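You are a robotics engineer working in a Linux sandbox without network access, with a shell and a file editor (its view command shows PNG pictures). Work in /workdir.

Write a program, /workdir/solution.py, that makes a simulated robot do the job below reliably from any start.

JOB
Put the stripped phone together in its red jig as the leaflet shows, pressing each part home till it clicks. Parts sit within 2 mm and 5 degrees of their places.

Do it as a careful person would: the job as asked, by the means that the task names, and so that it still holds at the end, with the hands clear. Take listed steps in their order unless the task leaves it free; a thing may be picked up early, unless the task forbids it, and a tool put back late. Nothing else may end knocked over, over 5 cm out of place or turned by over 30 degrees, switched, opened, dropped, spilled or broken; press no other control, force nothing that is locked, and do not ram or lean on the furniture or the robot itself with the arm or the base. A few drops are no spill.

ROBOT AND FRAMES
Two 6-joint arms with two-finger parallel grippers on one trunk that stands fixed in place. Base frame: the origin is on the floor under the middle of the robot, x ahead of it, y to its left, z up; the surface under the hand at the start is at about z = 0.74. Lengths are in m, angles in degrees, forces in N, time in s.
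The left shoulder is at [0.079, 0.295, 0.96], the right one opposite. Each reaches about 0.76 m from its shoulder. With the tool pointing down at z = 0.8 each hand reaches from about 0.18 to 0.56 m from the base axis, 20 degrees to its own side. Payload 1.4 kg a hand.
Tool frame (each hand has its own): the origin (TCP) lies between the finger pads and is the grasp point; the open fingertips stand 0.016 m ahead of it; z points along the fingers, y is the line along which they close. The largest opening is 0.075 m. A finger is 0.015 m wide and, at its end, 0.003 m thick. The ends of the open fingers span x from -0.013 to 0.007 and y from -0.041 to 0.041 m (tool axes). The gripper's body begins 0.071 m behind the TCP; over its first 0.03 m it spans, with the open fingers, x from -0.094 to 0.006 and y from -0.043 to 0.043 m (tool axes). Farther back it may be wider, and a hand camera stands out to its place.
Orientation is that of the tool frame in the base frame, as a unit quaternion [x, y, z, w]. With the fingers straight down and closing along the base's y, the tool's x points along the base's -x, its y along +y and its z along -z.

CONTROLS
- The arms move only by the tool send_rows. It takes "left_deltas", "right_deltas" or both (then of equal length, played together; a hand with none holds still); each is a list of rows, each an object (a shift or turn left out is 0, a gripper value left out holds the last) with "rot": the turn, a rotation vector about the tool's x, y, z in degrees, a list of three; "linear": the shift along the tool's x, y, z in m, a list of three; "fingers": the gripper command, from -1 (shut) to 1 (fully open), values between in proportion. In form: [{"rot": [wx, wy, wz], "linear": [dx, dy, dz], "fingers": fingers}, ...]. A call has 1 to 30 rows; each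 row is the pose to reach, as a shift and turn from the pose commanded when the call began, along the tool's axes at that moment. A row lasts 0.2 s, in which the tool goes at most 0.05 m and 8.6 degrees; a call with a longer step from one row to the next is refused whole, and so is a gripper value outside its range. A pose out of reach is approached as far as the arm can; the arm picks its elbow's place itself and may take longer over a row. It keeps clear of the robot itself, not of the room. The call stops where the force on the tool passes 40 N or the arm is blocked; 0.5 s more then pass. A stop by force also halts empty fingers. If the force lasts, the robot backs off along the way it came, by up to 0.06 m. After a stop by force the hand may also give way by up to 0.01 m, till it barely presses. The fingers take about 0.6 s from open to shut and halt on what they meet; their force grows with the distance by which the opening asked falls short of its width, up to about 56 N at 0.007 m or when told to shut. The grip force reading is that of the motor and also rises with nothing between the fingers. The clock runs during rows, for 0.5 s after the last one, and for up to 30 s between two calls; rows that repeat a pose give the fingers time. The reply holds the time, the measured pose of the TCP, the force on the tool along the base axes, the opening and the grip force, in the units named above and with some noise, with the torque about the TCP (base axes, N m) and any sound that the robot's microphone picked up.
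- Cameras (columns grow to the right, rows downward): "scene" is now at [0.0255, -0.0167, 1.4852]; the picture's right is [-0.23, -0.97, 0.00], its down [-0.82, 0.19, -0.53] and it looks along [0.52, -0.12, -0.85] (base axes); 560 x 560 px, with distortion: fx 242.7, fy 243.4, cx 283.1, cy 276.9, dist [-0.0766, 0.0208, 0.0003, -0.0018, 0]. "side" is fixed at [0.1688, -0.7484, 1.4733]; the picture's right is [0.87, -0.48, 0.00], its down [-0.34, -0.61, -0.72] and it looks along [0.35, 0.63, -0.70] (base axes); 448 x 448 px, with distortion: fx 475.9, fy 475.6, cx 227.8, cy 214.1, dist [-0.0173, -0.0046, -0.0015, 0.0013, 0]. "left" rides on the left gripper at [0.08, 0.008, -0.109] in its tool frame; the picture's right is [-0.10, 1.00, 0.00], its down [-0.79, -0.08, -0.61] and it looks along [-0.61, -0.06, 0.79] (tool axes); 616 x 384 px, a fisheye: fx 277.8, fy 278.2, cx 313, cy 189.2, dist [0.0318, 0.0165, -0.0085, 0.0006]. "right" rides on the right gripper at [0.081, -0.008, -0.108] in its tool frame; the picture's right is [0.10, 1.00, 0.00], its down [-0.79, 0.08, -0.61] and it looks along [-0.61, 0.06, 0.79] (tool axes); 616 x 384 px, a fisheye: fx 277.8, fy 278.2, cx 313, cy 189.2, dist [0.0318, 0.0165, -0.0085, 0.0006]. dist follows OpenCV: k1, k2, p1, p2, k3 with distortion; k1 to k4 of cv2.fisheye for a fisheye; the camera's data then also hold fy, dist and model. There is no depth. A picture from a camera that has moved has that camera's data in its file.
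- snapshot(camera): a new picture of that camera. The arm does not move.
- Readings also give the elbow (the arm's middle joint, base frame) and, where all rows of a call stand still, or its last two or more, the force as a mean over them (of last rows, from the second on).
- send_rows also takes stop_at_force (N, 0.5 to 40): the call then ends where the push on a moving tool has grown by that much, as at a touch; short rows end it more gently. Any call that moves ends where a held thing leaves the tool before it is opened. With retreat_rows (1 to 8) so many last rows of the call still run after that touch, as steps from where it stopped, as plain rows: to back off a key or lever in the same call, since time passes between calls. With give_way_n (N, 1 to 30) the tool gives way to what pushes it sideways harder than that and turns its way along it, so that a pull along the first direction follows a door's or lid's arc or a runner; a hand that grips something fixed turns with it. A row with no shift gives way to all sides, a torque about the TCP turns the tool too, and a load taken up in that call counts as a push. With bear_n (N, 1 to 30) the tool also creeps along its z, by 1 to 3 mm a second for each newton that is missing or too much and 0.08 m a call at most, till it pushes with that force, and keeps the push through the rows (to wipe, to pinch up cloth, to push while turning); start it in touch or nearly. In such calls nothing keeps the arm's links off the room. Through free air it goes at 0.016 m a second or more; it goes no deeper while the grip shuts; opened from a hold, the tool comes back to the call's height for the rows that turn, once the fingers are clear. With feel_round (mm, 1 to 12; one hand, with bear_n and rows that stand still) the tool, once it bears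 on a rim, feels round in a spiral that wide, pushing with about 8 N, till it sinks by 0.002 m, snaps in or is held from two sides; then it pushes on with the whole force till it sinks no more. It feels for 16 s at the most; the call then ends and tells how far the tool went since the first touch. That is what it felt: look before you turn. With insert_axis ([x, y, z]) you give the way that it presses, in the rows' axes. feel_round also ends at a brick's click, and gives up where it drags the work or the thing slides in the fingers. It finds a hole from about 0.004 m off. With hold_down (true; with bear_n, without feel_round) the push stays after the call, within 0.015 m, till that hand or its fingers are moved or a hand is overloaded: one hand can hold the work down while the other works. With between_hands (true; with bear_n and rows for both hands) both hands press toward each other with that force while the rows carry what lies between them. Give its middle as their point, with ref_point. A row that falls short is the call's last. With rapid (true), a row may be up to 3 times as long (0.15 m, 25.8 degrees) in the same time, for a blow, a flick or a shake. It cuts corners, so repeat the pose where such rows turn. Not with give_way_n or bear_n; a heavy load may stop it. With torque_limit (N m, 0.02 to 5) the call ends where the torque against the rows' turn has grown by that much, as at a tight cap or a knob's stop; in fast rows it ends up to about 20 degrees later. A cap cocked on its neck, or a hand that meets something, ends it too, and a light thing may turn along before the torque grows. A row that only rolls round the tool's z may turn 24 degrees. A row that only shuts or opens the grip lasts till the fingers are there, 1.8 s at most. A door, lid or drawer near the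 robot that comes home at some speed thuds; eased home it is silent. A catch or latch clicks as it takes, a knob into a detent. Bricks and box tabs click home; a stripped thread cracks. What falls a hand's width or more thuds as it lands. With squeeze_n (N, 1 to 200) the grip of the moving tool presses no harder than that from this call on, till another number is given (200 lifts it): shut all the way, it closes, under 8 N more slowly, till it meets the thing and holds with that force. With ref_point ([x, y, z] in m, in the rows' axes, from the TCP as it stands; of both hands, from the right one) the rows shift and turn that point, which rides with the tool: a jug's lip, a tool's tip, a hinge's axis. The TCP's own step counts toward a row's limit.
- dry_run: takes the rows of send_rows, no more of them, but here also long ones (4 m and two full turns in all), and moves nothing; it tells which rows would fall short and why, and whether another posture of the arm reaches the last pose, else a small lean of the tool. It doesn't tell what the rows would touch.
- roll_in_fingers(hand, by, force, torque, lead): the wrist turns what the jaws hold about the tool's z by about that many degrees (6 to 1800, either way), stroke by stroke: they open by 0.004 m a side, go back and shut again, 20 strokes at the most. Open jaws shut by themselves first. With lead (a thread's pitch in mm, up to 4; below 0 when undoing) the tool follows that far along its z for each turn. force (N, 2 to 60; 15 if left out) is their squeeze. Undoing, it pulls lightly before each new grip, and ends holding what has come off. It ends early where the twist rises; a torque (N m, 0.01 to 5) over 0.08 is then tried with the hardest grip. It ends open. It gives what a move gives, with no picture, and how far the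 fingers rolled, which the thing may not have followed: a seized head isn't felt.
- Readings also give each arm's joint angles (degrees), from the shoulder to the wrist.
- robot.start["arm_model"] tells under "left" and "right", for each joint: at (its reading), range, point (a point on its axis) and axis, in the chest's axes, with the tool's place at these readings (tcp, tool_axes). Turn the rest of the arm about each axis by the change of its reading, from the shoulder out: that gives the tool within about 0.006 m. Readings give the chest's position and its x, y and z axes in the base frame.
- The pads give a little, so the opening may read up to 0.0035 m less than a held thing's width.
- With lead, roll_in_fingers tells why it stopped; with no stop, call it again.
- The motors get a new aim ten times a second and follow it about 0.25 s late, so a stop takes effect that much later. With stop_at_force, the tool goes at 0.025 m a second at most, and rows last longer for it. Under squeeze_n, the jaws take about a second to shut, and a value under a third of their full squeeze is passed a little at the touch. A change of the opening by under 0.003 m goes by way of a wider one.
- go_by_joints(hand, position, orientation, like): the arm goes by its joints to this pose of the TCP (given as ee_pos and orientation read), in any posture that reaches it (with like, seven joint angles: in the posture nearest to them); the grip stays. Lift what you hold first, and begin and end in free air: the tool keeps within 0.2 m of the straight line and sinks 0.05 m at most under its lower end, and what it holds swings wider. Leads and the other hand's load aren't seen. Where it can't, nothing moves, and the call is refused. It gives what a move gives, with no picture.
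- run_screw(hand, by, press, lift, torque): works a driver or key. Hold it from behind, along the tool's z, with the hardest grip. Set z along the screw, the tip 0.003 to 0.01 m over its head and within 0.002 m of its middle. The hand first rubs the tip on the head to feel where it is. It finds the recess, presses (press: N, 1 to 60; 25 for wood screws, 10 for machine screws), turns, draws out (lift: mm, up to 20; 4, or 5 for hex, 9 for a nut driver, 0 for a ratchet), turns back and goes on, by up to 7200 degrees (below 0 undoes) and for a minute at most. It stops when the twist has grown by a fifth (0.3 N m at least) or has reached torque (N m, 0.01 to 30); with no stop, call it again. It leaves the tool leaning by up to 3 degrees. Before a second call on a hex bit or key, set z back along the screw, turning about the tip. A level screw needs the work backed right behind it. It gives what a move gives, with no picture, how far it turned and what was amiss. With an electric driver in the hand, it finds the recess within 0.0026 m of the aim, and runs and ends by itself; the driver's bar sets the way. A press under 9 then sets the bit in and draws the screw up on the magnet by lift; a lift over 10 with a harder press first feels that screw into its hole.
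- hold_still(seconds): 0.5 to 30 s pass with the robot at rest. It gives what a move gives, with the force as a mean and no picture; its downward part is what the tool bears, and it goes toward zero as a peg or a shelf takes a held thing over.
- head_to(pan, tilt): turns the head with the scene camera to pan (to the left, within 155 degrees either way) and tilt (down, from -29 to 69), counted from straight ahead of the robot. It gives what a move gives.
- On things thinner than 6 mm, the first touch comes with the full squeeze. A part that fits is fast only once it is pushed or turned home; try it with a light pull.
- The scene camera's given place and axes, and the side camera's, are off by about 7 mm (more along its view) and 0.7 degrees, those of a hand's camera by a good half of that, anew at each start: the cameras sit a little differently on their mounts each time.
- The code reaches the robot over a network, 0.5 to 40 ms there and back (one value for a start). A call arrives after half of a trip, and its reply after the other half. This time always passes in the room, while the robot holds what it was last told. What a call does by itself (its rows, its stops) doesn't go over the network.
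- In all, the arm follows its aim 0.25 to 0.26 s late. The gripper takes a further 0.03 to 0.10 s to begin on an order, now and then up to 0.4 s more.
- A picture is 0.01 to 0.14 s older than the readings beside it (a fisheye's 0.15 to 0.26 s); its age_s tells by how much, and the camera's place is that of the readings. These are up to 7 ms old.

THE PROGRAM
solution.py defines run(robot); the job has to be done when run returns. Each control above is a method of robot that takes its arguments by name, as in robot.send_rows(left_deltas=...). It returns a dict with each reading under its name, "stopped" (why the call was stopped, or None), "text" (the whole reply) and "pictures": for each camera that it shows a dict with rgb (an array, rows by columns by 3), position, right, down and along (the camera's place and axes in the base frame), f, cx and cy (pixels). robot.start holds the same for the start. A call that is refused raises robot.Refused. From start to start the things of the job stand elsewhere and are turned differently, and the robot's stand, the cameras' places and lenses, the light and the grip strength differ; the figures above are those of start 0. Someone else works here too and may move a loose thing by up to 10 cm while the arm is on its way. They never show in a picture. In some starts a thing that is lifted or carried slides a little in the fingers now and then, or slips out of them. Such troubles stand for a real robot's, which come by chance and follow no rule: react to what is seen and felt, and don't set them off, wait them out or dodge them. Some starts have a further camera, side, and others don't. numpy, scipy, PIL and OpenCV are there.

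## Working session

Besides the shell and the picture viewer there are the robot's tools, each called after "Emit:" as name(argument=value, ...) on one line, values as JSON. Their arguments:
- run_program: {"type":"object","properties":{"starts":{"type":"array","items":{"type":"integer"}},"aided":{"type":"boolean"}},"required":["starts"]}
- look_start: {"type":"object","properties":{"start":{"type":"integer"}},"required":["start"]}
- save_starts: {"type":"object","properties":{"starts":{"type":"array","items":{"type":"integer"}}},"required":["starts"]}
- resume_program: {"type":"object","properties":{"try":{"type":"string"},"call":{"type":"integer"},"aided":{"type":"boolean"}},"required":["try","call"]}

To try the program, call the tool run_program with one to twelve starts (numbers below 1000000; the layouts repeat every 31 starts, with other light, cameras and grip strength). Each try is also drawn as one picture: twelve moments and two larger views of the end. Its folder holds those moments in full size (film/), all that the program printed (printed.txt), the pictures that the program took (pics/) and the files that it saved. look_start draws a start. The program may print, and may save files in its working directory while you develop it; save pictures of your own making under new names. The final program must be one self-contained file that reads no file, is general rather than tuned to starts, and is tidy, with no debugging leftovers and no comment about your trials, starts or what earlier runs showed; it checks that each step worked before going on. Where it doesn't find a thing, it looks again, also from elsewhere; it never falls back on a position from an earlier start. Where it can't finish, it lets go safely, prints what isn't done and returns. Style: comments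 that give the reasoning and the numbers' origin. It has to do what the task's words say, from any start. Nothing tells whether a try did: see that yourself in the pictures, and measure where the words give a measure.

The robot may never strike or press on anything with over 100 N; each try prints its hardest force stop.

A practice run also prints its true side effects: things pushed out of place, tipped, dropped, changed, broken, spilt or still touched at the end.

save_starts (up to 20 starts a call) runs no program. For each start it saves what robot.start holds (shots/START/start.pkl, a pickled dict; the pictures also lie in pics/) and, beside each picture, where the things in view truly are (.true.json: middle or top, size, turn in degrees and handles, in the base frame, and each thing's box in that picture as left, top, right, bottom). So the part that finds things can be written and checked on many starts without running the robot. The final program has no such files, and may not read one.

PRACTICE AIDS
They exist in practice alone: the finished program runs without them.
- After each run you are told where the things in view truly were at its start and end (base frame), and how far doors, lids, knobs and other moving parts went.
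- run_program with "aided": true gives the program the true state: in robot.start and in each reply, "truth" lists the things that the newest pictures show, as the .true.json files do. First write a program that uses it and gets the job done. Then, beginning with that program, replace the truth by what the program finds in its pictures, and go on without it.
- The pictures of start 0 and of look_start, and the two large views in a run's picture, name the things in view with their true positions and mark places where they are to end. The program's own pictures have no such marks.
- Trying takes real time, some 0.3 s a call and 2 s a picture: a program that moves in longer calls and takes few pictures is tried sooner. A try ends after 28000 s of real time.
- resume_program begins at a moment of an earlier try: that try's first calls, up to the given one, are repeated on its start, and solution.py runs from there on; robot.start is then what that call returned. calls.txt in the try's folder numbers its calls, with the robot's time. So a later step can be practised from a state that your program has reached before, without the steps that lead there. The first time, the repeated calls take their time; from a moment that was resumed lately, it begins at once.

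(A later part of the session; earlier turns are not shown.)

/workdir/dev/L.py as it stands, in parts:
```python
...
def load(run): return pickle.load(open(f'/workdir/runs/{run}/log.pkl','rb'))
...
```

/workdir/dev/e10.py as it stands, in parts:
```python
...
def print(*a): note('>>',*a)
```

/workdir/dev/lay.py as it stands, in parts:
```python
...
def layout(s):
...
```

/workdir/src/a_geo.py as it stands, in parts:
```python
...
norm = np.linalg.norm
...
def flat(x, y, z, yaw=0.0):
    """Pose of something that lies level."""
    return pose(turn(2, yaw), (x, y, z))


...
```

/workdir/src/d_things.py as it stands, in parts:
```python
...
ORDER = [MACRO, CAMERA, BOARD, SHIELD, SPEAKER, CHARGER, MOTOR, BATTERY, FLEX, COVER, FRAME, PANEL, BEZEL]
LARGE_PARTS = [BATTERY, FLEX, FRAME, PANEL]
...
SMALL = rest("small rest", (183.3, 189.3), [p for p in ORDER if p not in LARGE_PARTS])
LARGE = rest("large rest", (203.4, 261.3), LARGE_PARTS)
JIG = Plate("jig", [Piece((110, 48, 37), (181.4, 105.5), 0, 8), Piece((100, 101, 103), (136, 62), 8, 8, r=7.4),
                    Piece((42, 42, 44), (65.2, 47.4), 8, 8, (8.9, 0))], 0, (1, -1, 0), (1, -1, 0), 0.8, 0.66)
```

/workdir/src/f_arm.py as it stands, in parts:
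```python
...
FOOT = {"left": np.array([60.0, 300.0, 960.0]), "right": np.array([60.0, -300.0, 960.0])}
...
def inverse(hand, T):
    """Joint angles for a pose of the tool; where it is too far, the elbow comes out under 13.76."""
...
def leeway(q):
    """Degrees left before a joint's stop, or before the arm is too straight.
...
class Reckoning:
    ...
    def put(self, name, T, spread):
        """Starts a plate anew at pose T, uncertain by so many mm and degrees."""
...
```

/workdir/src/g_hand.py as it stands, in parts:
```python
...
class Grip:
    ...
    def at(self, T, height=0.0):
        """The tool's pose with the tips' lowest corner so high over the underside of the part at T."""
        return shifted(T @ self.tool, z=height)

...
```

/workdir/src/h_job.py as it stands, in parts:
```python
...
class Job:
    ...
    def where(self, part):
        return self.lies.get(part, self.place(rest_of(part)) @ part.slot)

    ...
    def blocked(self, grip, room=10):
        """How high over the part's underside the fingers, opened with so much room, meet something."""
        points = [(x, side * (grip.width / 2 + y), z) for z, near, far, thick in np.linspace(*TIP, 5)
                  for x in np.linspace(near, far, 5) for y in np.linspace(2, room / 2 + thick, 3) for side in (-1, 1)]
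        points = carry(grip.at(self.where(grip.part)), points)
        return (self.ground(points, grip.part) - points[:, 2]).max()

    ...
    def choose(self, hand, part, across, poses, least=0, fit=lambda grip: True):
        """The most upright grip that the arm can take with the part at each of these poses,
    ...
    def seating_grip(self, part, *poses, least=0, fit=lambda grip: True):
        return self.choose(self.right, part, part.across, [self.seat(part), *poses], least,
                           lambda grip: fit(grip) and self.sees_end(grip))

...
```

```bash
cd /workdir; cat dev/mk.sh dev/wrap.py dev/e7.py dev/e10.py dev/sec.sh dev/ed.py dev/L.py dev/plan.py dev/dropres.py; ls runs | tail -30; ls dev
```

```text
cd /workdir; cat src/*.py dev/wrap.py dev/$1.py > solution.py; python3 -c "compile(open('solution.py').read(),'s','exec')"
import pickle, time, builtins
NOTES=open('notes.txt','w')
def note(*a): builtins.print('  ',*a,file=NOTES,flush=True)
def print(*a): note('>>',*a); builtins.print(*a)
LOG=[]
class Proxy:
    def __init__(s,r):
        s._r=r; s.start=r.start; s.Refused=r.Refused; s.tag='start'; s.last=r.start; s.truth={}; s.n=0; s.t0=time.time(); s.real={}
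        LOG.append(('start',dict(r.start),None)); s._truth(r.start)
    def _truth(s,r):
        for t in r.get('truth') or []: s.truth[t['name']]=t
    def __getattr__(s,name):
        f=getattr(s._r,name)
        def g(**kw):
            t=time.time(); r=f(**kw); s.n+=1; s._truth(r)
            a=s.real.setdefault(name,[0,0.]); a[0]+=1; a[1]+=time.time()-t
            ex=[l for l in r['text'].split('\n') if not l.startswith(('left_','right_','chest','head','clock','left joints allow','right joints allow'))]
            if name!='snapshot':
                s.last=r
                if ex: note('[%d %s]'%(s.n,name),ex)
            LOG.append((s.tag,{**s.last,**r},(name,kw)))
            return r
        return g
final_run=run
def run(robot):
    p=Proxy(robot); np.set_printoptions(precision=2,suppress=True,linewidth=200)
    try: main(p)
    finally:
        note('real time',round(time.time()-p.t0),{k:(v[0],round(v[1])) for k,v in p.real.items()},'clock',p.last['clock'])
        pickle.dump(LOG,open('log.pkl','wb'))
def true_pose(robot,name,z=None):
    t=robot.truth[name]; return flat(t['centre'][0]*1e3,t['centre'][1]*1e3,t['foot_top_z'][0]*1e3 if z is None else z,t['yaw'])
NAMES={MACRO:'macro camera',CAMERA:'main camera',BOARD:'green main board',SHIELD:'copper shield',SPEAKER:'black loudspeaker',CHARGER:'blue charging board',MOTOR:'vibration motor',BATTERY:'white phone battery',FLEX:'orange flex strip',COVER:'black board cover',FRAME:'silver inner frame',PANEL:'grey back panel',BEZEL:'twin lens bezel'}
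def tr(robot,part,job):
    t=robot.truth.get(NAMES[part]); c=robot.truth.get('bare chassis')
    if not t: return ''
    P=true_pose(robot,NAMES[part]); z=np.array(t['foot_top_z'])*1e3-740
    if c and norm((P-true_pose(robot,'bare chassis'))[:2,3])<100:
        return 'TRUTH %s tilt %s z %s'%(offset(P,true_pose(robot,'bare chassis',740)@part.seat),t['tilt'],z)
    return 'TRUTH abs %s yaw %s tilt %s z %s'%(P[:2,3],t['yaw'],t['tilt'],z)
def main(robot): final_run(robot)
def main(robot):
    rng=np.random.default_rng(int(abs(robot.start['left_ee_pos'][0]*1e5+robot.start['right_ee_pos'][1]*1e7)))
    job=Job(robot); done=set(); real=robot.send_rows
    def send_rows(**kw):
        for hand in job.hands:
            rows=kw.get(hand.name+'_deltas')
            if rows and hand.held and len(rows)>17 and 'fingers' not in rows[0] and hand.held[0].part not in done and hand.tip()[2]<TABLE+14 and gap(JIG,job.place(JIG),hand.tip())>0:
                part=hand.held[0].part
                if rng.random()<(0.7 if part in LARGE_PARTS else 0.35):
                    done.add(part); k=int(rng.integers(3,len(rows)-8)); rows=[dict(r) for r in rows[:k+3]]
                    for r in rows[k:]: r['fingers']=float(min(1,(hand.held[0].width+10)/37.5-1))
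                    r=dict(real(**{hand.name+'_deltas':rows})); r['stopped']='FAKE drop'; LOG[-1][1]['stopped']='FAKE drop'
                    note('DROP',part.name,hand.name,k,r[hand.name+'_ee_pos']); return r
        return real(**kw)
    robot.send_rows=send_rows
    if not job.attempt(3,job.survey): return
    for part in ORDER:
        job.heard=len(job.sounds)
        note('=====',[part.name],robot.n,robot.last['clock'],job.clicks())
        ok=job.attempt(9,job.fit,part)
        note('RESULT',part.name,part in done,ok,tr(robot,part,job))
        if not ok:
            builtins.print('FAILED',part.name); job.sounds.append('snap'); job.fitted.append(part); job.laid_with.pop(part,None); job.dropped=None
    job.attempt(3,job.leave)
_print=print
def print(*a): note('>>',*a)
# sec.sh run part [from] [to]
awk -v p="$2" '/=====/{on=index($0,p)} on' runs/$1/notes.txt | grep -v "held search" | sed -e 's/  */ /g' -e 's/\([0-9]\.[0-9][0-9]\)[0-9]*/\1/g' -e 's/the commanded pose.*//' | sed -n "${3:-1},${4:-50}p" | cut -c1-150
class F:
    def __init__(s,name): s.f='/workdir/src/'+name; s.s=open(s.f).read()
    def sub(s,a,b):
        assert s.s.count(a)==1,(s.s.count(a),a); s.s=s.s.replace(a,b); s.save()
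    def between(s,a,b,new):
        assert s.s.count(a)==1,(s.s.count(a),a); i=s.s.index(a); j=s.s.index(b,i) if b else len(s.s); s.s=s.s[:i]+new+s.s[j:]; s.save()
    def save(s): open(s.f,'w').write(s.s)
import glob,pickle,sys,time
from PIL import Image
exec(''.join(open(f).read() for f in sorted(glob.glob('/workdir/src/*.py'))))
np.set_printoptions(precision=2,suppress=True,linewidth=200)
def pics(L,h=None,tag=None):
    out=[]
    for i,(t,r,*c) in enumerate(L):
        if 'taken' in r and (tag is None or t==tag):
            for k,p in r['pictures'].items():
                if h in (None,k): out.append((i,k,p,r))
    return out
def load(run): return pickle.load(open(f'/workdir/runs/{run}/log.pkl','rb'))
def draw(view,faces,T,box,sc=4,gamma=0.7,im=None,col=(0,255,0)):
    x0,y0,x1,y1=box
    if im is None:
        im=(255*(view.rgb[y0:y1,x0:x1].clip(0,255)/255.)**gamma).astype(np.uint8)
        im=cv2.resize(im,None,fx=sc,fy=sc,interpolation=cv2.INTER_CUBIC)
    for f in faces:
        uv=(view.project(along_edges(silhouette(carry(T,f)),8))-(x0,y0)+.5)*sc-.5
        cv2.polylines(im,[np.round(uv*16).astype(np.int32)],True,col,1,cv2.LINE_AA,4)
    return im
def sheet(ims,cols,out='/tmp/a.png'):
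    h=max(i.shape[0] for i in ims);w=max(i.shape[1] for i in ims)
    W=np.zeros((h*((len(ims)+cols-1)//cols),w*cols,3),np.uint8)
    for k,i in enumerate(ims): W[k//cols*h:k//cols*h+i.shape[0],k%cols*w:k%cols*w+i.shape[1]]=i
    Image.fromarray(W).save(out)

def reading(r,h): return pose(Rotation.from_quat(r[h+'_orientation']).as_matrix(),1e3*np.array(r[h+'_ee_pos']))
def aims(L,h):
    """per log entry: list of commanded joint rows of that call (or None if unknown)"""
    A=None; out=[]
    for t,r,c in L:
        rows=[]
        if c and c[0]=='go_by_joints' and c[1]['hand']==h: A=pose(Rotation.from_quat(c[1]['orientation']).as_matrix(),1e3*np.array(c[1]['position'])); rows=[A]
        elif c and c[0]=='send_rows' and h+'_deltas' in c[1] and A is not None:
            rows=[A@step(np.r_[1e3*np.array(x['linear']),x['rot']]) for x in c[1][h+'_deltas']]; A=rows[-1]
            if 'bear_n' in c[1] or r['stopped']: A=None
        out.append((None if A is None else inverse(h,A),[inverse(h,a) for a in rows]))
    return out
def jac(h,q):
    T=forward(h,q)
    def f(x):
        U=forward(h,x); return np.r_[(U[:3,3]-T[:3,3])/1e3,Rotation.from_matrix(U[:3,:3]@T[:3,:3].T).as_rotvec()]
    return slopes(f,q)/DEG
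exec(open('/workdir/dev/L.py').read())
sys.path.insert(0,'dev'); import lay
def note(*a): pass
class Fake:
    def __init__(s,k): s.start=pickle.load(open(f'/workdir/shots/{k}/start.pkl','rb'))
JIGS={2:(528,-190),5:(478,-90),13:(478,-90),18:(478,-90),21:(478,-90),25:(578,-140)}
for s in map(int,sys.argv[1:]) if sys.argv[1:] else range(31):
    L,_=lay.layout(s); t0=time.time()
    job=Job(Fake(s)); K=job.reckoning; job.right.picture=job.robot.start['pictures']['right']
    jig=JIGS[s] if L['jig'] is None else L['jig']*1e3
    K.put(SMALL.name,flat(*L['small'][0]*1e3,740,L['small'][1]),(1,1)); K.put(LARGE.name,flat(*L['large'][0]*1e3,740,L['large'][1]),(1,1)); K.put(JIG.name,flat(*jig,740,-90),(1,1))
    r=[]
    def pull(pl,T):
        g=job.choose(job.right,HANDLE,'xy',[U@HANDLE.slot for U in (job.place(pl),T)])
        r.append('PULL %s %s'%((T-job.place(pl))[:2,3].round(),g)); K.put(pl.name,T,(1,1))
    job.pull=pull
    for p in ORDER:
        if p in LARGE_PARTS:
            for k in range(3):
                if p in LARGE_PARTS[1:] and not job.seating_grip(p,job.where(p),least=8):
                    if not job.bring_nearer(p): r.append('NOPULL'); break
            g=job.seating_grip(p,job.where(p)); g2=job.seating_grip(p,job.where(p),fit=lambda g: job.blocked(g)<1); r.append('' if repr(g)==repr(g2) else 'DIFF %s'%g2); job.fitted.append(p); job.lies[p]=job.seat(p)
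            r.append(f'{p.name[:3]}{g and (g.heading,g.lean,g.along,round(leeway(inverse("right",g.at(job.where(p))))))}')
        else:
            a=job.choose(job.left,p,'xy',[job.where(p)]); b=job.choose(job.left,p,'xy',[job.where(p)],0,lambda g: job.blocked(g)<1); r.append('' if repr(a)==repr(b) and a and job.blocked(a,16)<1 else 'SM %s %s %s'%(p.name,a,b)); job.fitted.append(p); job.lies[p]=job.seat(p)
    print(s,job.left.calibrated and job.right.calibrated,np.array(jig),' '.join(r).replace(', ',','),round(time.time()-t0))
import glob,re,sys
for f in sorted(glob.glob('/workdir/runs/%s_start*/notes.txt'%sys.argv[1])):
    secs=open(f).read().split('=====')[1:]
    for s in secs:
        m=re.search(r'RESULT (.*) (True|False) (True|False) (.*)',s)
        if not m: continue
        if m.group(2)=='False' and m.group(3)=='True' and 'Setback' not in s: continue
        d=re.search(r'DROP .* (left|right) (\d+) (.*)',s)
        after=s[d.end():] if d else s
        t=re.search(r'TRUTH (.*)',after)
        sb=re.findall(r'Setback: (.*)',s)
        short=''.join('D' if 'FAKE' in x else 'S' if 'left the tool' in x else 'n' if "isn't there" in x else 'm' if 'missed' in x else 'r' if 'reach' in x else 's' if 'slipped' in x else 'h' if 'sit right' in x else '?' for x in sb)
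        print(f.split('/')[3][4:],m.group(1)[-8:],'OK  ' if m.group(3)=='True' else 'FAIL',d and d.group(1)[0]+d.group(2),short,'|',re.sub(r'\s+',' ',t.group(1)) if t else '','|',re.sub(r'\s+',' ',m.group(4))[6:] if m.group(3)=='False' else '')
022_start14
022_start17
022_start2
022_start20
022_start25
022_start3
022_start4
022_start5
022_start6
023_start1
023_start14
023_start16
023_start17
023_start20
023_start25
023_start26
023_start3
023_start4
023_start6
024_start14
025_start0
025_start12
025_start14
025_start19
025_start2
025_start24
025_start25
025_start28
025_start4
025_start9
D.py
L.py
b1.py
b2.py
base0.py
base1.py
bias.py
body.py
crop.py
dropres.py
drops.py
ds.py
e1.py
e10.py
e2.py
e3.py
e4.py
e5.py
e6.py
e7.py
e8.py
e9.py
ed.py
f1.py
f2.py
g1.py
g2.py
h1.py
j1.py
j2.py
jump.py
jump2.py
k2.py
kin.py
kinfit.py
lag.py
lay.py
mk.sh
mont.py
o1.py
p1.py
p2.py
p3.py
p4.py
p5.py
p6.py
p7.py
p8.py
p9.py
plan.py
r1.py
reach.py
rp.py
s1.py
scores.py
sec.sh
show.py
slip2.py
slips.py
t1.py
t2.py
t3.py
v1.py
v10.py
v11.py
v12.py
v2.py
v3.py
v4.py
v5.py
v6.py
v7.py
v8.py
v9.py
vis.py
wrap.py
```

View /workdir/start0/pics/000_scene.png

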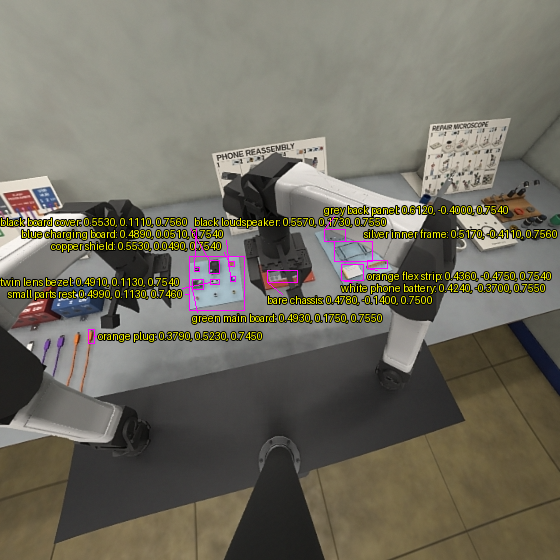

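```bash
cd /workdir; cat > dev/plan2.py <<'E'
exec(open('/workdir/dev/L.py').read())
sys.path.insert(0,'dev'); import lay
def note(*a): pass
class Fake:
    def __init__(s,k): s.start=pickle.load(open(f'/workdir/shots/{k}/start.pkl','rb'))
JIGS={2:(528,-190),5:(478,-90),13:(478,-90),18:(478,-90),21:(478,-90),25:(578,-140)}
for s in map(int,sys.argv[1:]) if sys.argv[1:] else range(31):
    L,_=lay.layout(s); t0=time.time()
    job=Job(Fake(s)); K=job.reckoning; job.right.picture=job.robot.start['pictures']['right']
    jig=JIGS[s] if L['jig'] is None else L['jig']*1e3
    K.put(SMALL.name,flat(*L['small'][0]*1e3,740,L['small'][1]),(1,1)); K.put(LARGE.name,flat(*L['large'][0]*1e3,740,L['large'][1]),(1,1)); K.put(JIG.name,flat(*jig,740,-90),(1,1))
    r=[]
    for p in ORDER:
        if p not in LARGE_PARTS:
            P=job.where(p)
            d=job.seating_grip(p,P)
            a=job.choose(job.left,p,'xy',[P],0,lambda g: job.blocked(g)<1)
            r.append('%s%s:%d/%d/%d'%(p.name.split()[-1][:3],'*' if d else '',norm(P[:2,3]-FOOT['left'][:2]),a.lean,leeway(inverse('left',a.at(P)))) if a else 'none')
    print(s,np.array(jig),(L['small'][0]*1e3).round(),round(L['small'][1]),' '.join(r))
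E
python3 dev/plan2.py
```

```text
0 [ 478. -140.] [499. 113.] -92 cam*:448/0/26 cam*:419/0/32 boa:450/0/24 shi*:553/24/27 lou:513/0/16 boa*:495/4/19 mot:398/0/36 cov:527/16/22 bez*:469/0/26
1 [478. -90.] [430. 172.] -111 cam*:332/0/34 cam*:329/0/34 boa:390/0/37 shi*:449/0/24 lou:453/0/23 boa*:386/0/38 mot:337/0/36 cov:445/0/25 bez*:383/0/39
2 [ 528 -190] [542.  84.] -57 cam*:553/24/26 cam:497/4/18 boa*:473/0/22 shi:611/36/12 lou:513/12/20 boa*:577/28/19 mot*:443/0/31 cov:559/28/27 bez*:524/16/23
3 [478. -90.] [517. 194.] -120 cam*:393/0/37 cam:410/0/34 boa:483/0/22 shi*:510/0/20 lou:542/20/24 boa:446/0/25 mot:434/0/29 cov:520/-8/16 bez:461/0/21
4 [ 478. -140.] [460. 102.] -60 cam*:471/0/25 cam*:415/0/37 boa*:391/0/40 shi*:528/16/19 lou:433/0/31 boa*:495/4/20 mot*:360/0/37 cov:478/0/20 bez*:441/0/31
5 [478 -90] [531. 186.] -126 cam*:405/0/35 cam:427/0/31 boa:504/8/19 shi*:518/0/15 lou:561/24/21 boa:456/0/23 mot:458/0/24 cov:534/20/29 bez:477/0/24
6 [478. -90.] [530. 151.] -77 cam*:478/0/20 cam:440/0/28 boa:457/0/23 shi:573/28/20 lou:516/12/19 boa*:521/16/25 mot:408/0/35 cov:540/20/24 bez:486/0/19
7 [ 528. -140.] [526. 135.] -94 cam*:457/0/23 cam*:435/0/29 boa:473/0/28 shi:566/24/19 lou:537/20/29 boa*:507/8/18 mot:420/0/32 cov:546/20/22 bez:486/0/22
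8 [ 478. -140.] [513. 112.] -89 cam*:465/0/22 cam*:434/0/29 boa:461/0/21 shi*:567/28/27 lou:523/-4/15 boa*:511/12/22 mot:410/0/34 cov:540/20/25 bez*:483/0/22
9 [ 478. -240.] [493. -13.] -79 cam*:544/20/20 cam*:493/4/18 boa*:484/4/22 none lou*:533/20/25 boa*:575/32/25 mot*:446/0/29 cov:572/32/24 bez*:528/16/18
10 [ 478. -140.] [429.  89.] -94 cam*:404/0/36 cam*:370/0/42 boa*:394/0/37 shi*:503/8/20 lou:455/0/23 boa*:448/0/26 mot*:343/0/37 cov:474/0/25 bez*:418/0/33
11 [ 478. -140.] [459. 148.] -108 cam*:373/0/40 cam*:364/0/42 boa:419/0/32 shi*:489/0/23 lou:483/0/24 boa*:426/0/30 mot:366/0/41 cov:480/0/27 bez*:418/0/32
12 [ 478. -140.] [519.  90.] -119 cam*:441/0/26 cam*:442/0/26 boa:505/0/17 shi*:559/24/26 lou:568/24/20 boa*:495/0/23 mot:452/0/24 cov:558/24/27 bez*:496/0/24
13 [478 -90] [468. 174.] -55 cam*:446/0/31 cam:392/0/40 boa:374/0/42 shi:510/12/22 lou:420/0/33 boa*:473/0/23 mot*:340/0/32 cov:462/0/24 bez*:422/0/34
14 [ 578. -140.] [505.  70.] -74 cam*:506/12/24 cam*:458/0/26 boa*:454/0/25 shi*:584/36/23 lou:506/12/25 boa*:540/20/20 mot*:413/0/35 cov:541/20/19 bez*:495/8/24
15 [ 478. -190.] [503.  61.] -124 cam*:439/0/27 cam*:441/0/26 boa:505/0/16 shi*:557/24/28 lou:568/24/20 boa*:493/0/24 mot:453/0/24 cov:557/24/27 bez*:495/0/23
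16 [478. -40.] [519. 207.] -96 cam*:418/0/32 cam:406/0/34 boa:458/0/22 shi:533/16/19 lou:522/16/26 boa:470/0/27 mot:404/0/35 cov:522/16/27 bez:460/0/21
17 [ 578. -140.] [517.  70.] -69 cam*:523/16/19 cam*:472/0/23 boa*:461/0/24 shi*:595/36/17 lou:510/12/22 boa*:554/24/21 mot*:424/0/34 cov:549/24/22 bez*:506/12/24
18 [478 -90] [438. 155.] -103 cam*:359/0/42 cam*:344/0/38 boa:393/0/37 shi*:472/0/27 lou:457/0/22 boa*:410/0/34 mot:339/0/37 cov:458/0/22 bez*:397/0/36
19 [ 478. -140.] [454.  98.] -59 cam*:470/0/26 cam*:413/0/38 boa*:386/0/41 shi*:525/16/22 lou*:427/0/33 boa*:492/4/22 mot*:358/0/36 cov:473/0/22 bez*:438/0/32
20 [ 528. -140.] [496. 133.] -112 cam*:408/0/34 cam*:404/0/35 boa:464/0/20 shi*:525/16/24 lou:527/16/23 boa*:462/0/21 mot:410/0/34 cov:520/16/27 bez*:458/0/21
21 [478 -90] [467. 185.] -88 cam*:391/0/38 cam*:364/0/42 boa:400/0/36 shi:497/4/20 lou:463/0/20 boa*:439/0/28 mot:347/0/39 cov:475/0/26 bez:415/0/33
22 [ 478. -140.] [498. 105.] -86 cam*:461/0/24 cam*:425/0/32 boa:446/0/26 shi*:558/24/21 lou:506/8/19 boa*:504/8/18 mot*:396/0/37 cov:527/16/22 bez*:472/0/24
23 [ 478. -140.] [472. 149.] -125 cam*:365/0/42 cam*:379/0/40 boa:451/0/25 shi*:483/0/23 lou:511/12/23 boa:419/0/32 mot:402/0/36 cov:491/0/22 bez*:431/0/29
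24 [ 478. -190.] [433.  93.] -78 cam*:429/0/33 cam*:381/0/41 boa*:381/0/40 shi*:509/12/23 lou:435/0/29 boa*:463/0/24 mot*:338/0/33 cov*:468/0/21 bez*:420/0/34
25 [ 578 -140] [519.  86.] -60 cam*:528/16/21 cam*:473/0/24 boa*:451/0/28 shi:589/32/17 lou:494/8/25 boa*:553/24/24 mot*:420/0/35 cov:538/20/21 bez*:501/8/21
26 [528. -90.] [501. 141.] -82 cam*:450/0/27 cam*:414/0/34 boa:435/0/29 shi:547/20/18 lou:495/4/22 boa*:493/4/19 mot:385/0/39 cov:516/12/18 bez:461/0/22
27 [ 478. -190.] [532.  68.] -103 cam*:485/0/21 cam*:466/0/28 boa:507/0/21 shi*:596/32/22 lou:571/24/18 boa*:536/20/28 mot:454/0/23 cov:578/28/24 bez*:518/0/15
28 [ 478. -140.] [414. 135.] -83 cam*:380/0/41 cam*:339/0/34 boa:353/0/40 shi*:471/0/20 lou:413/0/34 boa*:420/0/33 mot*:305/0/25 cov:436/0/29 bez*:383/0/40
29 [ 478. -140.] [440. 109.] -112 cam*:374/0/40 cam*:363/0/42 boa:416/0/32 shi*:489/0/23 lou:480/0/26 boa*:426/0/30 mot:362/0/42 cov:478/0/27 bez*:417/0/32
30 [ 478. -140.] [579. 125.] -110 cam*:487/0/24 cam:485/0/26 boa:544/20/24 shi:605/32/19 lou:608/36/28 boa:541/20/26 mot:491/0/20 cov:601/32/22 bez:539/20/27
```

```bash
cd /workdir; sh dev/sec.sh 025_start14 shield 1 45; echo; sh dev/sec.sh 023_start14 shield 1 25; echo;  sh dev/sec.sh 023_start17 shield 1 22; echo;  sh dev/sec.sh 023_start25 shield 1 22
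```

```text
 ===== ['copper shield'] 129 403.2 3
 stage copper shield [588.33 7.32 753. ] -76.05 None
 relay left 1 Grip(90, 36, 0)
 look 134 left ['small rest', 'jig'] innov [-2.1 -2.7 -2.19]
 locate copper shield 0.82 [-0. -2.5 -0. ]
 fit [-0.03 -1.99 0.33] 13.0 tilt [0. 0.35] TRUTH abs [576. 25.] yaw -74.0 tilt 0 z [13. 15.]
 pick miss [ 1. 0.92 1.48 0.13 -0.03 0.06] [-1.5 2. 0.5]
 pick miss [ 4.58 2.52 2.41 -0.19 0.16 0.28] [-3.5 0.8 0.7]
 pick miss [3.29 0.7 3.31 0.12 0.09 0.07] [-1.9 1.2 2. ]
 pick miss [ 5.66 3.19 1.51 -0.35 0.51 0.24] [-5. 2.9 0.1]
 pick miss [2.72 1.01 2.4 0. 0.18 0.1 ] [-1.3 -0.1 -0.2]
 pick miss [ 0.65 -0.02 1.66 0.19 -0.24 -0.22] [ 1.4 -1.2 -0.5]
 pick miss [-1.24 -1.01 -1.49 0.43 -0.56 -0.32] [-0.2 0.9 1.2]
 pick miss [-0.11 -1.06 -1.15 0.34 -0.47 -0.17] [-0.6 0.1 -0.1]
 closed 14.5 4.2 [ 1.12 -0.95 -1.02 0.55 -0.3 -0.21]
 >> Setback: the fingers missed the copper shield.
 stage copper shield [590.78 0.5 753. ] -76.26 None
 relay left 1 None
 relay right 1 Grip(90, 36, 0)
 look 148 right ['small rest', 'jig'] innov [0.59 1.19 0.79]
 locate copper shield 0.02 [13.3 42.43 16.66]
 overview small rest [515.37 71.97] -73.85 0.68
 turns small rest [0.57 0.26 0.34 0.28] [23.06 -0. -2. ]
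 look 155 left ['small rest'] innov [-0.09 0.35 0.02]
 look 157 left ['small rest'] innov [ 0.44 -0.21 0.23]
 hunt [607.87 -9.82 744.3 ] -132 0 0.50 TRUTH abs [579. 21.] yaw -139.0 tilt 90 z [ 5. 23.]
 hunt [551.74 -78.45 748. ] -89 0 0.24 TRUTH abs [579. 21.] yaw -139.0 tilt 90 z [ 5. 23.]
 look 159 left ['small rest', 'jig'] innov [ 0.52 -0.27 -0.47]
 hunt [599.14 -76.44 748. ] -95 0 0.46 TRUTH abs [579. 21.] yaw -139.0 tilt 90 z [ 5. 23.]
 hunt [576.63 -75.43 748. ] -90 0 0.51 TRUTH abs [579. 21.] yaw -139.0 tilt 90 z [ 5. 23.]
 look 161 left ['small rest'] innov [-0.05 -0.72 0.09]
 hunt [607.88 -12.32 744.3 ] -137 0 0.58 TRUTH abs [579. 21.] yaw -139.0 tilt 90 z [ 5. 23.]
 hunt [599.92 -75.35 748. ] -89 0 0.48 TRUTH abs [579. 21.] yaw -139.0 tilt 90 z [ 5. 23.]
 look 163 left ['small rest'] innov [-0.15 -0.29 1.52]
 hunt [607.27 144.42 740. ] -166 0 0.05 TRUTH abs [579. 21.] yaw -139.0 tilt 90 z [ 5. 23.]
 hunt [610.73 129.9 740. ] -164 0 0.06 TRUTH abs [579. 21.] yaw -139.0 tilt 90 z [ 5. 23.]
 look 166 right ['jig', 'large rest', 'small rest'] innov [-0.43 0.05 0.42]
 hunt [ 538.08 -196.48 748. ] 0 0 0.42 TRUTH abs [579. 21.] yaw -139.0 tilt 90 z [ 5. 23.]
 hunt [ 538.48 -181.66 748. ] -5 0 0.50 TRUTH abs [579. 21.] yaw -139.0 tilt 90 z [ 5. 23.]
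 look 169 left ['small rest'] innov [-0.58 -0.05 -0.46]
 hunt [579.75 170.92 740. ] -79 0 0.06 TRUTH abs [579. 21.] yaw -139.0 tilt 90 z [ 5. 23.]
 hunt [565.5 167.02 740. ] -79 0 0.05 TRUTH abs [579. 21.] yaw -139.0 tilt 90 z [ 5. 23.]
 look 172 right ['jig', 'large rest', 'small rest'] innov [-0.23 -0.23 -0.1 ]
 hunt [ 538.73 -178.64 748. ] -3 0 0.49 TRUTH abs [579. 21.] yaw -139.0 tilt 90 z [ 5. 23.]
 hunt [ 539.19 -164.98 748. ] -2 0 0.51 TRUTH abs [579. 21.] yaw -139.0 tilt 90 z [ 5. 23.]


 ===== ['copper shield'] 129 352.5 3
 stage copper shield [586.28 21.5 753. ] -69.93 Grip(90, 36, 0)
 relay left Grip(0, 36, 0)
 look 133 left ['small rest', 'jig'] innov [ 0.1 1.8 -1.55]
 locate copper shield 0.75 [-2. -0. 0.]
 fit [-1.8 0.2 -0.89] 13.0 TRUTH abs [591. 32.] yaw -69.0 tilt 0 z [13. 15.]
 pick miss [-0.88 0.15 -1.06 -0.11 0.06 0.03] [-0.4 0.1 0.9]
 pick miss [ 0.03 0.49 0.62 -0.02 -0.06 -0.02] [-3.7 0.7 1.2]
 pick miss [-0.65 0.33 0.5 -0.02 -0.06 -0.02] [-0.1 0.1 -0.5]
 closed 19.2 17.2 [-0.72 0.14 0.31 0.09 -0.1 0.04]
 spot [370. -75.] -90.0 78.55 Grip(90, 24, 0)
 stage copper shield [370.92 -76.29 740. ] -90.14 Grip(90, 24, 0)
 look 143 right ['small rest'] innov [ 1.15 -1.25 -0.86]
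 locate copper shield 0.81 [4.5 3.5 0. ]
 fit [ 4.34 3.95 -0.14] 0.0 TRUTH abs [381. -74.] yaw -89.0 tilt 0 z [0. 2.]
 pick miss [ 0.48 0.72 -0.84 0.14 0.02 -0. ] [-0.6 -0.3 7.1]
 pick miss [ 0.48 0.72 -0.84 0.14 0.02 -0. ] [-0.6 -0.3 7.1]
 closed 17.0 15.3 [ 0.38 1.12 -0.76 0.06 -0.1 0.13]
 in hand [ 0.06 -2.53 0.04 0.28 0.02 -0.1 ] [0.11 0.16 0.12 0.18 0.15 0.42] 17.1
 look 147 right ['jig', 'small rest'] innov [-0.07 1.03 -0.03]
 miss [-0.56 -2.04 6.3 0.34 0.07 0.01] [0.6 1.7 0.3] TRUTH [-0.4 0.3 0. ] tilt 0 z [17. 19.]
 miss [ 0.03 1.32 6.24 0.23 -0.01 -0.14] [ 1.4 -0.2 1.2] 
```

```bash
cd /workdir; cat dev/rp.py dev/v12.py; python3 dev/dropres.py 025 | cut -c1-170; du -sh runs; df -h /workdir | tail -1
```

```text
# replay a run's own solution.py against its log; hooks get (index, hand, view)
import glob,pickle,sys,io,contextlib
import numpy as np
class Done(Exception): pass
class Replay:
    class Refused(Exception): pass
    def __init__(s,L,stop=10**9): s.L=L; s.i=0; s.start=L[0][1]; s.stop=stop
    def __getattr__(s,name):
        def g(**kw):
            s.i+=1
            if s.i>=min(len(s.L),s.stop): raise Done()
            t,r,c=s.L[s.i]
            assert c[0]==name,(s.i,c[0],name)
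            return r
        return g
def replay(run,stop=10**9,hook=None,quiet=True,src=None):
    d=f"/workdir/runs/{run}"
    L=pickle.load(open(d+'/log.pkl','rb'))
    G={}; exec((src or open(d+'/solution.py').read()).replace("open('notes.txt','w')","open('/tmp/notes.txt','w')"),G)
    R=Replay(L,stop); P=G['Proxy'](R)
    if hook: hook(G,R)
    try:
        with contextlib.redirect_stdout(io.StringIO() if quiet else sys.stdout): G['main'](P)
    except Done: pass
    return G
# v12.py run first last : pictures of hunt searches with the match drawn
exec(open('/workdir/dev/L.py').read()); sys.path.insert(0,'/workdir/dev'); import rp,os
run,a,b=sys.argv[1],int(sys.argv[2]),int(sys.argv[3]); ims=[]
def hook(G,R):
    old=G['search']
    def search(view,thing,T,reach,turns=180.):
        U,s=old(view,thing,T,reach,turns)
        if a<=R.i<=b and view.fisheye and isinstance(thing,G['Part']):
            im=draw(view,thing.faces[:2],U,(0,0,616,384),1); im[view.free<.5]=(im[view.free<.5]*0.7+(60,0,0)).clip(0,255)
            cv2.putText(im,'%d %.2f'%(R.i,s),(5,20),0,.6,(255,255,0)); ims.append(im)
        return U,s
    G['search']=search
rp.replay(run,b+2,hook)
sheet(ims,2)
start0 o camera OK   r5 DS | abs [372. -60.] yaw -88.0 tilt 0 z [0. 5.] | 
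start0 n camera OK   l7 D | abs [437. 90.] yaw -98.0 tilt 0 z [ 5. 10.] | 
start0 in board OK   l8 D | abs [466. 98.] yaw -69.0 tilt 0 z [5. 8.] | 
start0 r shield OK   None S | abs [553. 49.] yaw -92.0 tilt 0 z [13. 15.] | 
start0 on motor OK   l3 D | abs [460. 176.] yaw -92.0 tilt 0 z [5. 8.] | 
start0 ex strip FAIL r16 D | [36. 66.2 4. ] tilt 180 z [0. 2.] | [36. 66.2 4. ] tilt 180 z [0. 2.]
start0 rd cover OK   r16 D | [-16.2 -40. -29. ] tilt 16 z [ 0. 24.] | 
start0 ns bezel OK   None n | [-16. 56.8 9. ] tilt 0 z [ 8. 10.] | 
start12 o camera OK   l13 D | abs [347. -80.] yaw -94.0 tilt 0 z [0. 5.] | 
start12 n camera OK   r8 D | abs [365. -75.] yaw -171.0 tilt 0 z [0. 5.] | 
start12 on motor FAIL l5 Dmmmnmnnm | abs [488. 160.] yaw 60.0 tilt 180 z [5. 8.] | abs [488. 160.] yaw 60.0 tilt 180 z [5. 8.]
start12 battery OK   r6 D | abs [ 489. -278.] yaw -111.0 tilt 13 z [ 0. 19.] | 
start12 ex strip FAIL r10 D | abs [ 482. -280.] yaw -101.0 tilt 10 z [ 0. 17.] | abs [ 482. -280.] yaw -101.0 tilt 10 z [ 0. 17.]
start12 ck panel OK   r9 D | abs [ 574. -379.] yaw -122.0 tilt 6 z [ 0. 17.] | 
start12 ns bezel OK   None n | abs [512. 94.] yaw -119.0 tilt 0 z [13. 15.] | 
start14 o camera OK   r19 D | abs [369. -88.] yaw -88.0 tilt 0 z [0. 5.] | 
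start14 in board OK   None n | abs [481. 127.] yaw -74.0 tilt 0 z [13. 16.] | 
start14 r shield FAIL None mnnmm | abs [576. 25.] yaw -74.0 tilt 0 z [13. 15.] | abs [579. 18.] yaw -73.0 tilt 36 z [ 5. 17.]
start14 ng board FAIL r7 Dnnnnnnnn | abs [549. 8.] yaw -157.0 tilt 180 z [5. 8.] | abs [549. 8.] yaw -157.0 tilt 180 z [5. 8.]
start14 rd cover OK   r14 Dn | [-21.2 -24. 14. ] tilt 6 z [ 8. 20.] | 
start14 er frame FAIL r7 D | abs [ 365. -150.] yaw -5.0 tilt 0 z [0. 6.] | abs [ 338. -160.] yaw 2.0 tilt 0 z [0. 6.]
start14 ck panel OK   r14 D | [27. 18. -2.] tilt 1 z [14. 20.] | 
start14 ns bezel OK   l9 D | abs [394. -43.] yaw -86.0 tilt 0 z [0. 2.] | 
start19 o camera OK   l6 D | abs [419. -11.] yaw -70.0 tilt 0 z [ 5. 10.] | 
start19 n camera OK   r16 D | [-11.1 -24.2 -25. ] tilt 0 z [ 8. 13.] | 
start19 r shield OK   l15 D | abs [382. -57.] yaw -123.0 tilt 0 z [0. 2.] | 
start19 ng board OK   l13 D | abs [347. -83.] yaw -91.0 tilt 0 z [0. 3.] | 
start19 rd cover OK   None n | abs [500. 126.] yaw -59.0 tilt 0 z [13. 19.] | 
start19 ck panel FAIL r13 D | [ 4. 16. 2.] tilt 0 z [17. 19.] | [ 4. 16. 2.] tilt 0 z [17. 19.]
start19 ns bezel FAIL l10 Dmmmmmm | abs [364. -53.] yaw -85.0 tilt 0 z [0. 2.] | [-1. -0.2 1. ] tilt 0 z [17. 19.]
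start2 o camera FAIL r6 Dnnnnnnnn | abs [521. -2.] yaw -59.0 tilt 0 z [13. 18.] | abs [528. 2.] yaw -54.0 tilt 90 z [ 5. 14.]
start2 r shield OK   l19 DS | abs [380. -62.] yaw -131.0 tilt 0 z [0. 2.] | 
start2 dspeaker FAIL r16 DmmmSm | [-12.9 21.4 77. ] tilt 170 z [ 8. 16.] | [ 0.1 1.4 89. ] tilt 176 z [10. 16.]
start2 ng board OK   r4 D | abs [378. -58.] yaw -88.0 tilt 0 z [0. 3.] | 
start2 ex strip OK   r5 D | abs [ 413. -493.] yaw -109.0 tilt 0 z [5. 7.] | 
start2 ck panel FAIL r13 Dm | [68. 53. -3.] tilt 19 z [ 0. 22.] | [68. 53. -3.] tilt 19 z [ 0. 22.]
start2 ns bezel FAIL None mmmmn | abs [536. 79.] yaw -57.0 tilt 0 z [13. 15.] | [1. 0.8 0. ] tilt 0 z [17. 19.]
start24 in board OK   l15 D | abs [347. -77.] yaw -90.0 tilt 0 z [0. 3.] | 
start24 dspeaker OK   l18 D | abs [355. -85.] yaw -93.0 tilt 0 z [0. 4.] | 
start24 on motor FAIL r5 Dnmmmmnm | abs [358. -80.] yaw -64.0 tilt 90 z [-2. 12.] | abs [358. -80.] yaw -64.0 tilt 90 z [-2. 12.]
start24 battery OK   None S | abs [ 384. -391.] yaw -93.0 tilt 0 z [13. 17.] | 
start24 ex strip OK   r14 Dm | [ 36. 21.2 -20. ] tilt 0 z [13. 15.] | 
start24 er frame FAIL None Smm | abs [ 469. -447.] yaw -93.0 tilt 0 z [13. 19.] | [0. 0. 0.] tilt 0 z [12. 18.]
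start24 ck panel OK   r10 Dmm | abs [ 550. -287.] yaw -89.0 tilt 4 z [ 5. 11.] | 
start25 o camera OK   l9 D | abs [396. -66.] yaw -85.0 tilt 0 z [0. 5.] | 
start25 r shield FAIL l3 Dmmmmm | abs [600. 60.] yaw -60.0 tilt 0 z [13. 15.] | abs [600. 60.] yaw -60.0 tilt 0 z [13. 15.]
start25 dspeaker OK   r20 D | [-4.9 8.4 1. ] tilt 0 z [12. 16.] | 
start25 ng board OK   l12 D | abs [381. -76.] yaw -89.0 tilt 0 z [0. 3.] | 
start25 on motor OK   l6 D | abs [435. 61.] yaw -68.0 tilt 0 z [5. 8.] | 
start25 battery OK   r6 D | abs [ 587. -292.] yaw -93.0 tilt 14 z [ 0. 21.] | 
start25 ns bezel FAIL r16 Dmmmmmmm | [-17. -19.2 2. ] tilt 45 z [ 8. 20.] | [-16. -20.2 -4. ] tilt 0 z [ 8. 10.]
start28 o camera OK   r5 D | abs [397. -58.] yaw 104.0 tilt 0 z [0. 5.] | 
start28 n camera FAIL r21 Dnnnnnn | [ -20.1 10.8 -134. ] tilt 170 z [ 8. 16.] | [ -20.1 10.8 -134. ] tilt 170 z [ 8. 16.]
start28 r shield OK   r20 Dm | [-13.4 -14.7 -15. ] tilt 8 z [13. 19.] | 
start28 ng board OK   l14 D | abs [351. -81.] yaw -89.0 tilt 0 z [0. 3.] | 
start28 on motor OK   l9 D | abs [384. 123.] yaw -85.0 tilt 0 z [5. 8.] | 
start28 ex strip FAIL r12 Dmmmm | abs [ 513. -367.] yaw -88.0 tilt 59 z [ 5. 23.] | abs [ 513. -367.] yaw -88.0 tilt 59 z [ 5. 23.]
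start4 n camera OK   r3 D | abs [363. -45.] yaw -178.0 tilt 0 z [0. 5.] | 
start4 in board OK   l4 D | abs [424. 151.] yaw -60.0 tilt 0 z [13. 16.] | 
start4 r shield OK   l8 D | abs [522. 42.] yaw -74.0 tilt 0 z [5. 7.] | 
start4 ng board FAIL l4 Dnnnnnnm | abs [506. 14.] yaw 126.0 tilt 163 z [0. 8.] | abs [506. 14.] yaw 126.0 tilt 163 z [0. 8.]
start4 on motor FAIL l3 Dmmmmmmnm | abs [380. 122.] yaw -150.0 tilt 90 z [ 5. 15.] | abs [380. 122.] yaw -150.0 tilt 90 z [ 5. 15.]
start4 er frame OK   r21 D | [-6. -2. -7.] tilt 2 z [15. 23.] | 
start4 ck panel FAIL r6 Dm | abs [ 527. -347.] yaw -86.0 tilt 17 z [ 0. 23.] | abs [ 527. -347.] yaw -86.0 tilt 17 z [ 0. 23.]
start4 ns bezel FAIL r3 mmmDmm | abs [ 368. -121.] yaw 180.0 tilt 0 z [0. 2.] | [ 2. -0.2 0. ] tilt 0 z [17. 19.]
start9 in board OK   None S | abs [473. 46.] yaw -79.0 tilt 0 z [13. 16.] | 
start9 r shield OK   r15 D | abs [400. -29.] yaw -105.0 tilt 0 z [5. 7.] | 
start9 ng board OK   r9 D | abs [464. -94.] yaw -82.0 tilt 0 z [5. 8.] | 
start9 on motor FAIL l7 Dmmnmmmnm | abs [378. -40.] yaw -61.0 tilt 90 z [-2. 12.] | abs [378. -40.] yaw -61.0 tilt 90 z [-2. 12.]
start9 battery OK   r3 D | abs [ 425. -411.] yaw -114.0 tilt 0 z [13. 17.] | 
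start9 ex strip OK   r11 DS | abs [ 481. -345.] yaw -95.0 tilt 5 z [ 5. 14.] | 
start9 rd cover OK   r6 D | abs [349. -72.] yaw -129.0 tilt 0 z [0. 6.] | 
start9 ns bezel OK   r9 DS | [-48. -5.2 171. ] tilt 25 z [ 0. 15.] | 
5.3G	runs
/dev/vda        252G  8.2G   73G  11% /
```

```bash
cd /workdir; cat dev/slip2.py | head -40; timeout 500 python3 dev/slip2.py 2>&1 | tail -50 | cut -c1-190
```

```text
exec(open('/workdir/dev/L.py').read())
for a in sys.argv[1:]:
    run,n=a.split(':'); n=int(n); L=load(run); print('---',a)
    for i in range(n-2,n+1):
        t,r,c=L[i]
        h='left' if 'left_deltas' in L[n][2][1] else 'right'
        rows=c[1].get(h+'_deltas',[])
        print(i,c[0],len(rows),'clock',r['clock'],'open',r[h+'_grip_width'],r[h+'_grasp_force'],'F',r[h+'_force'],'pos',r[h+'_ee_pos'],r.get('heard'))
    del L
```

```bash
cd /workdir; for f in runs/02[0-5]_start*/notes.txt runs/01[5-9]_start*/notes.txt; do awk -v f=$(echo $f | cut -d/ -f2) '/=====/{p=$0; sub(/.*\[/,"",p); sub(/\].*/,"",p)} /Setback.*(left the tool|slipped)/{on=1; t=$0; sub(/.*Setback: /,"",t)} on&&/TRUTH/{s=$0; sub(/.*TRUTH/,"",s); gsub(/ +/," ",s); print f,p,substr(t,1,18),s; on=0}' $f; done 2>/dev/null
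```

```text
022_start17 'main board' the right arm stop  [-3.8 2.1 2. ] tilt 3 z [10. 16.]
022_start20 'flex strip' the right arm stop  [ 3. -1.8 -2. ] tilt 3 z [ 8. 15.]
022_start3 'battery' the right arm stop  [83.1 9. 1. ] tilt 14 z [ 0. 20.]
022_start4 'main board' the right arm stop  [0.2 0.1 3. ] tilt 0 z [12. 15.]
022_start4 'main board' the right arm stop  [-0.8 0.1 -1. ] tilt 2 z [11. 15.]
022_start4 'charging board' the right arm stop  abs [364. -71.] yaw -92.0 tilt 0 z [0. 3.]
022_start4 'flex strip' the right arm stop  [ 3. -0.8 1. ] tilt 0 z [13. 15.]
022_start6 'back panel' the right arm stop  abs [ 596. -350.] yaw -97.0 tilt 0 z [13. 15.]
023_start4 'battery' the right arm stop  abs [ 335. -348.] yaw -82.0 tilt 15 z [ 5. 22.]
023_start4 'battery' the battery slippe  abs [ 342. -338.] yaw -85.0 tilt 11 z [ 5. 20.]
025_start0 'macro camera' the right arm stop  [-1.1 1.8 0. ] tilt 0 z [12. 16.]
025_start0 'copper shield' the right arm stop  [-6.4 6.3 0. ] tilt 0 z [14. 16.]
025_start2 'copper shield' the right arm stop  abs [454. -74.] yaw -115.0 tilt 0 z [0. 2.]
025_start2 'loudspeaker' the right arm stop  [ 2.1 6.4 90. ] tilt 180 z [12. 16.]
025_start24 'battery' the right arm stop  [0.1 0. 0. ] tilt 0 z [12. 16.]
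025_start24 'inner frame' the right arm stop  [-3. 6. 1.] tilt 7 z [ 9. 28.]
025_start9 'main board' the left arm stopp  abs [316. -74.] yaw -87.0 tilt 0 z [0. 3.]
025_start9 'flex strip' the right arm stop  [0. 0.2 0. ] tilt 2 z [14. 16.]
025_start9 'lens bezel' the right arm stop  [ -4. 1.8 173. ] tilt 5 z [19. 23.]
```

```bash
cd /workdir; sh dev/sec.sh 025_start24 frame 1 100
```

```text
 ===== ['inner frame'] 448 1193.0 10
 stage inner frame [ 465.25 -444.48 753. ] -92.44 Grip(0, -4, 0)
 look 451 right ['large rest'] innov [0.85 2.38 0.66]
 locate inner frame 0.71 [-0. 0. 0.]
 fit [-0.72 0.3 -0.02] 13.0 tilt [0. 0.15] TRUTH abs [ 469. -447.] yaw -93.0 tilt 0 z [13. 19.]
 pick miss [-0.09 -0.89 0.09 -0.07 -0.03 0.01] [-1. 0.8 0.4]
 pick miss [-0.55 -0.95 -0.45 -0.07 0.13 0.09] [ 0.7 -0.3 0.2]
 closed 61.40 18.6 [-0.84 -0.74 -0.47 -0.15 0.05 0.08]
 in hand [ 2.96 -0.02 0.97 0.1 0.69 0.12] [0.01 0.01 0.03 0.12 0.04 0.02] 61.40
 look 456 right ['jig'] innov [ 0.53 -1.87 -0.18]
 miss [ 4.72 0.24 9.72 -0.12 0.43 0.32] [ 0.8 -0.2 0.4] TRUTH [3. 0. 0.] tilt 0 z [20. 27.]
 miss [ 0.14 -0.29 6.64 -0.31 0.1 -0.16] [-0.8 -0.6 0.1] 
 in hand [ 1.06 -0.03 1.56 -0.26 -0.12 0.1 ] [0.01 0.01 0.02 0.09 0.02 0.01] 61.40
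 look 459 right ['jig'] innov [-0.1 -0.07 -0.28]
 miss [-1.16 0.01 7.12 -0.59 -0.82 -0.08] [0.3 0. 0.3] TRUTH [-2. 0. 0.] tilt 1 z [16. 24.]
 miss [-0.22 -0.61 5.36 -0.03 -0.25 0.06] [-0.9 0. 0.3] 
 [461 send_rows] ['stopped in row 8 (right hand): the held thing left the tool; 
 >> Setback: the right arm stopped: stopped in row 8 (right hand): the held thing left the tool; 
 look 469 right ['jig'] innov [0.03 0.43 0.16]
 hunt [ 389.31 -157.93 740. ] 91 0 0.72 TRUTH [-3. 6. 1.] tilt 7 z [ 9. 28.]
 stage inner frame [ 389.31 -157.93 740. ] 90.61 None
 relay right 1 None
 relay left 1 None
 relay right 1 None
 relay left 1 None
 relay right 2.5 None
 relay left 2.5 None
 relay right 2.5 None
 relay left 2.5 None
 relay right 5 None
 relay left 5 None
 relay right 5 None
 relay left 5 None
 relay right 30 Grip(0, 0, 0)
 look 471 right ['jig'] innov [ 0.82 -0.56 0.38]
 locate inner frame 0.56 [-10.75 3.58 4.09]
 fit [-10.51 1.97 2.96] 0.0 tilt [0. 0.18] TRUTH [-3. 6. 1.] tilt 7 z [ 9. 28.]
 pick miss [-2.03 -3.67 -7.1 0.98 0.21 0.03] [-1.2 1.7 8.5]
 pick miss [-2.28 -4.59 -6.8 1.06 0.13 0.03] [-1.1 0.5 6.8]
 pick miss [-2.55 -3.52 -7.21 0.75 0.12 -0.05] [-0.8 0.9 7.6]
 closed 57.1 0.0 [-3.89 -4.1 -7.7 1.07 0.14 -0.14]
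 >> Setback: the fingers missed the inner frame.
 stage inner frame [ 387.46 -168.46 740. ] 93.57 None
 relay right 1 None
 relay left 1 None
 relay right 1 None
 relay left 1 None
 relay right 2.5 None
 relay left 2.5 None
 relay right 2.5 None
 relay left 2.5 None
 relay right 5 None
 relay left 5 None
 relay right 5 None
 relay left 5 None
 relay right 30 Grip(180, -8, 0)
 look 480 right ['jig'] innov [ 1.23 -1.44 0.76]
 locate inner frame 0.52 [14.34 -0. -4.09]
 fit [15.5 -1.41 -3.54] 0.0 tilt [0. 0.09] TRUTH [-3. 6. 1.] tilt 7 z [ 9. 28.]
 stage inner frame [ 387.89 -152.91 740. ] 90.03 None
 relay right 1 None
 relay left 1 None
 relay right 1 None
 relay left 1 None
 relay right 2.5 None
 relay left 2.5 None
 relay right 2.5 None
 relay left 2.5 None
 relay right 5 None
 relay left 5 None
 relay right 5 None
 relay left 5 None
 relay right 30 Grip(0, 0, 0)
 look 483 right ['jig'] innov [ 0.39 -0.61 -0.13]
 locate inner frame 0.55 [-10.75 1.79 2.05]
 fit [-14.68 -1.02 1.61] 0.0 tilt [0. 0.13] TRUTH [-3. 6. 1.] tilt 7 z [ 9. 28.]
 stage inner frame [ 388.93 -167.59 740. ] 91.64 None
 relay right 1 None
 relay left 1 None
 relay right 1 None
 relay left 1 None
 relay right 2.5 None
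 relay left 2.5 None
 relay right 2.5 None
 relay left 2.5 None
 relay right 5 None
 relay left 5 None
 relay right 5 None
 relay left 5 None
 relay right 30 Grip(180, -12, 0)
 look 486 right ['jig'] innov [ 1.03 -1.4 0.71]
 locate inner frame 0.52 [12.55 1.79 -2.05]
 fit [13.11 0.43 -1.57] 0.0 tilt [0. 0.12] TRUTH [-3. 6. 1.] tilt 7 z [ 9. 28.]
 stage inner frame [ 388.12 -154.5 740. ] 90.08 None
 relay right 1 None
 relay left 1 None
 relay right 1 None
 relay left 1 None
 relay right 2.5 None
 relay left 2.5 None
```

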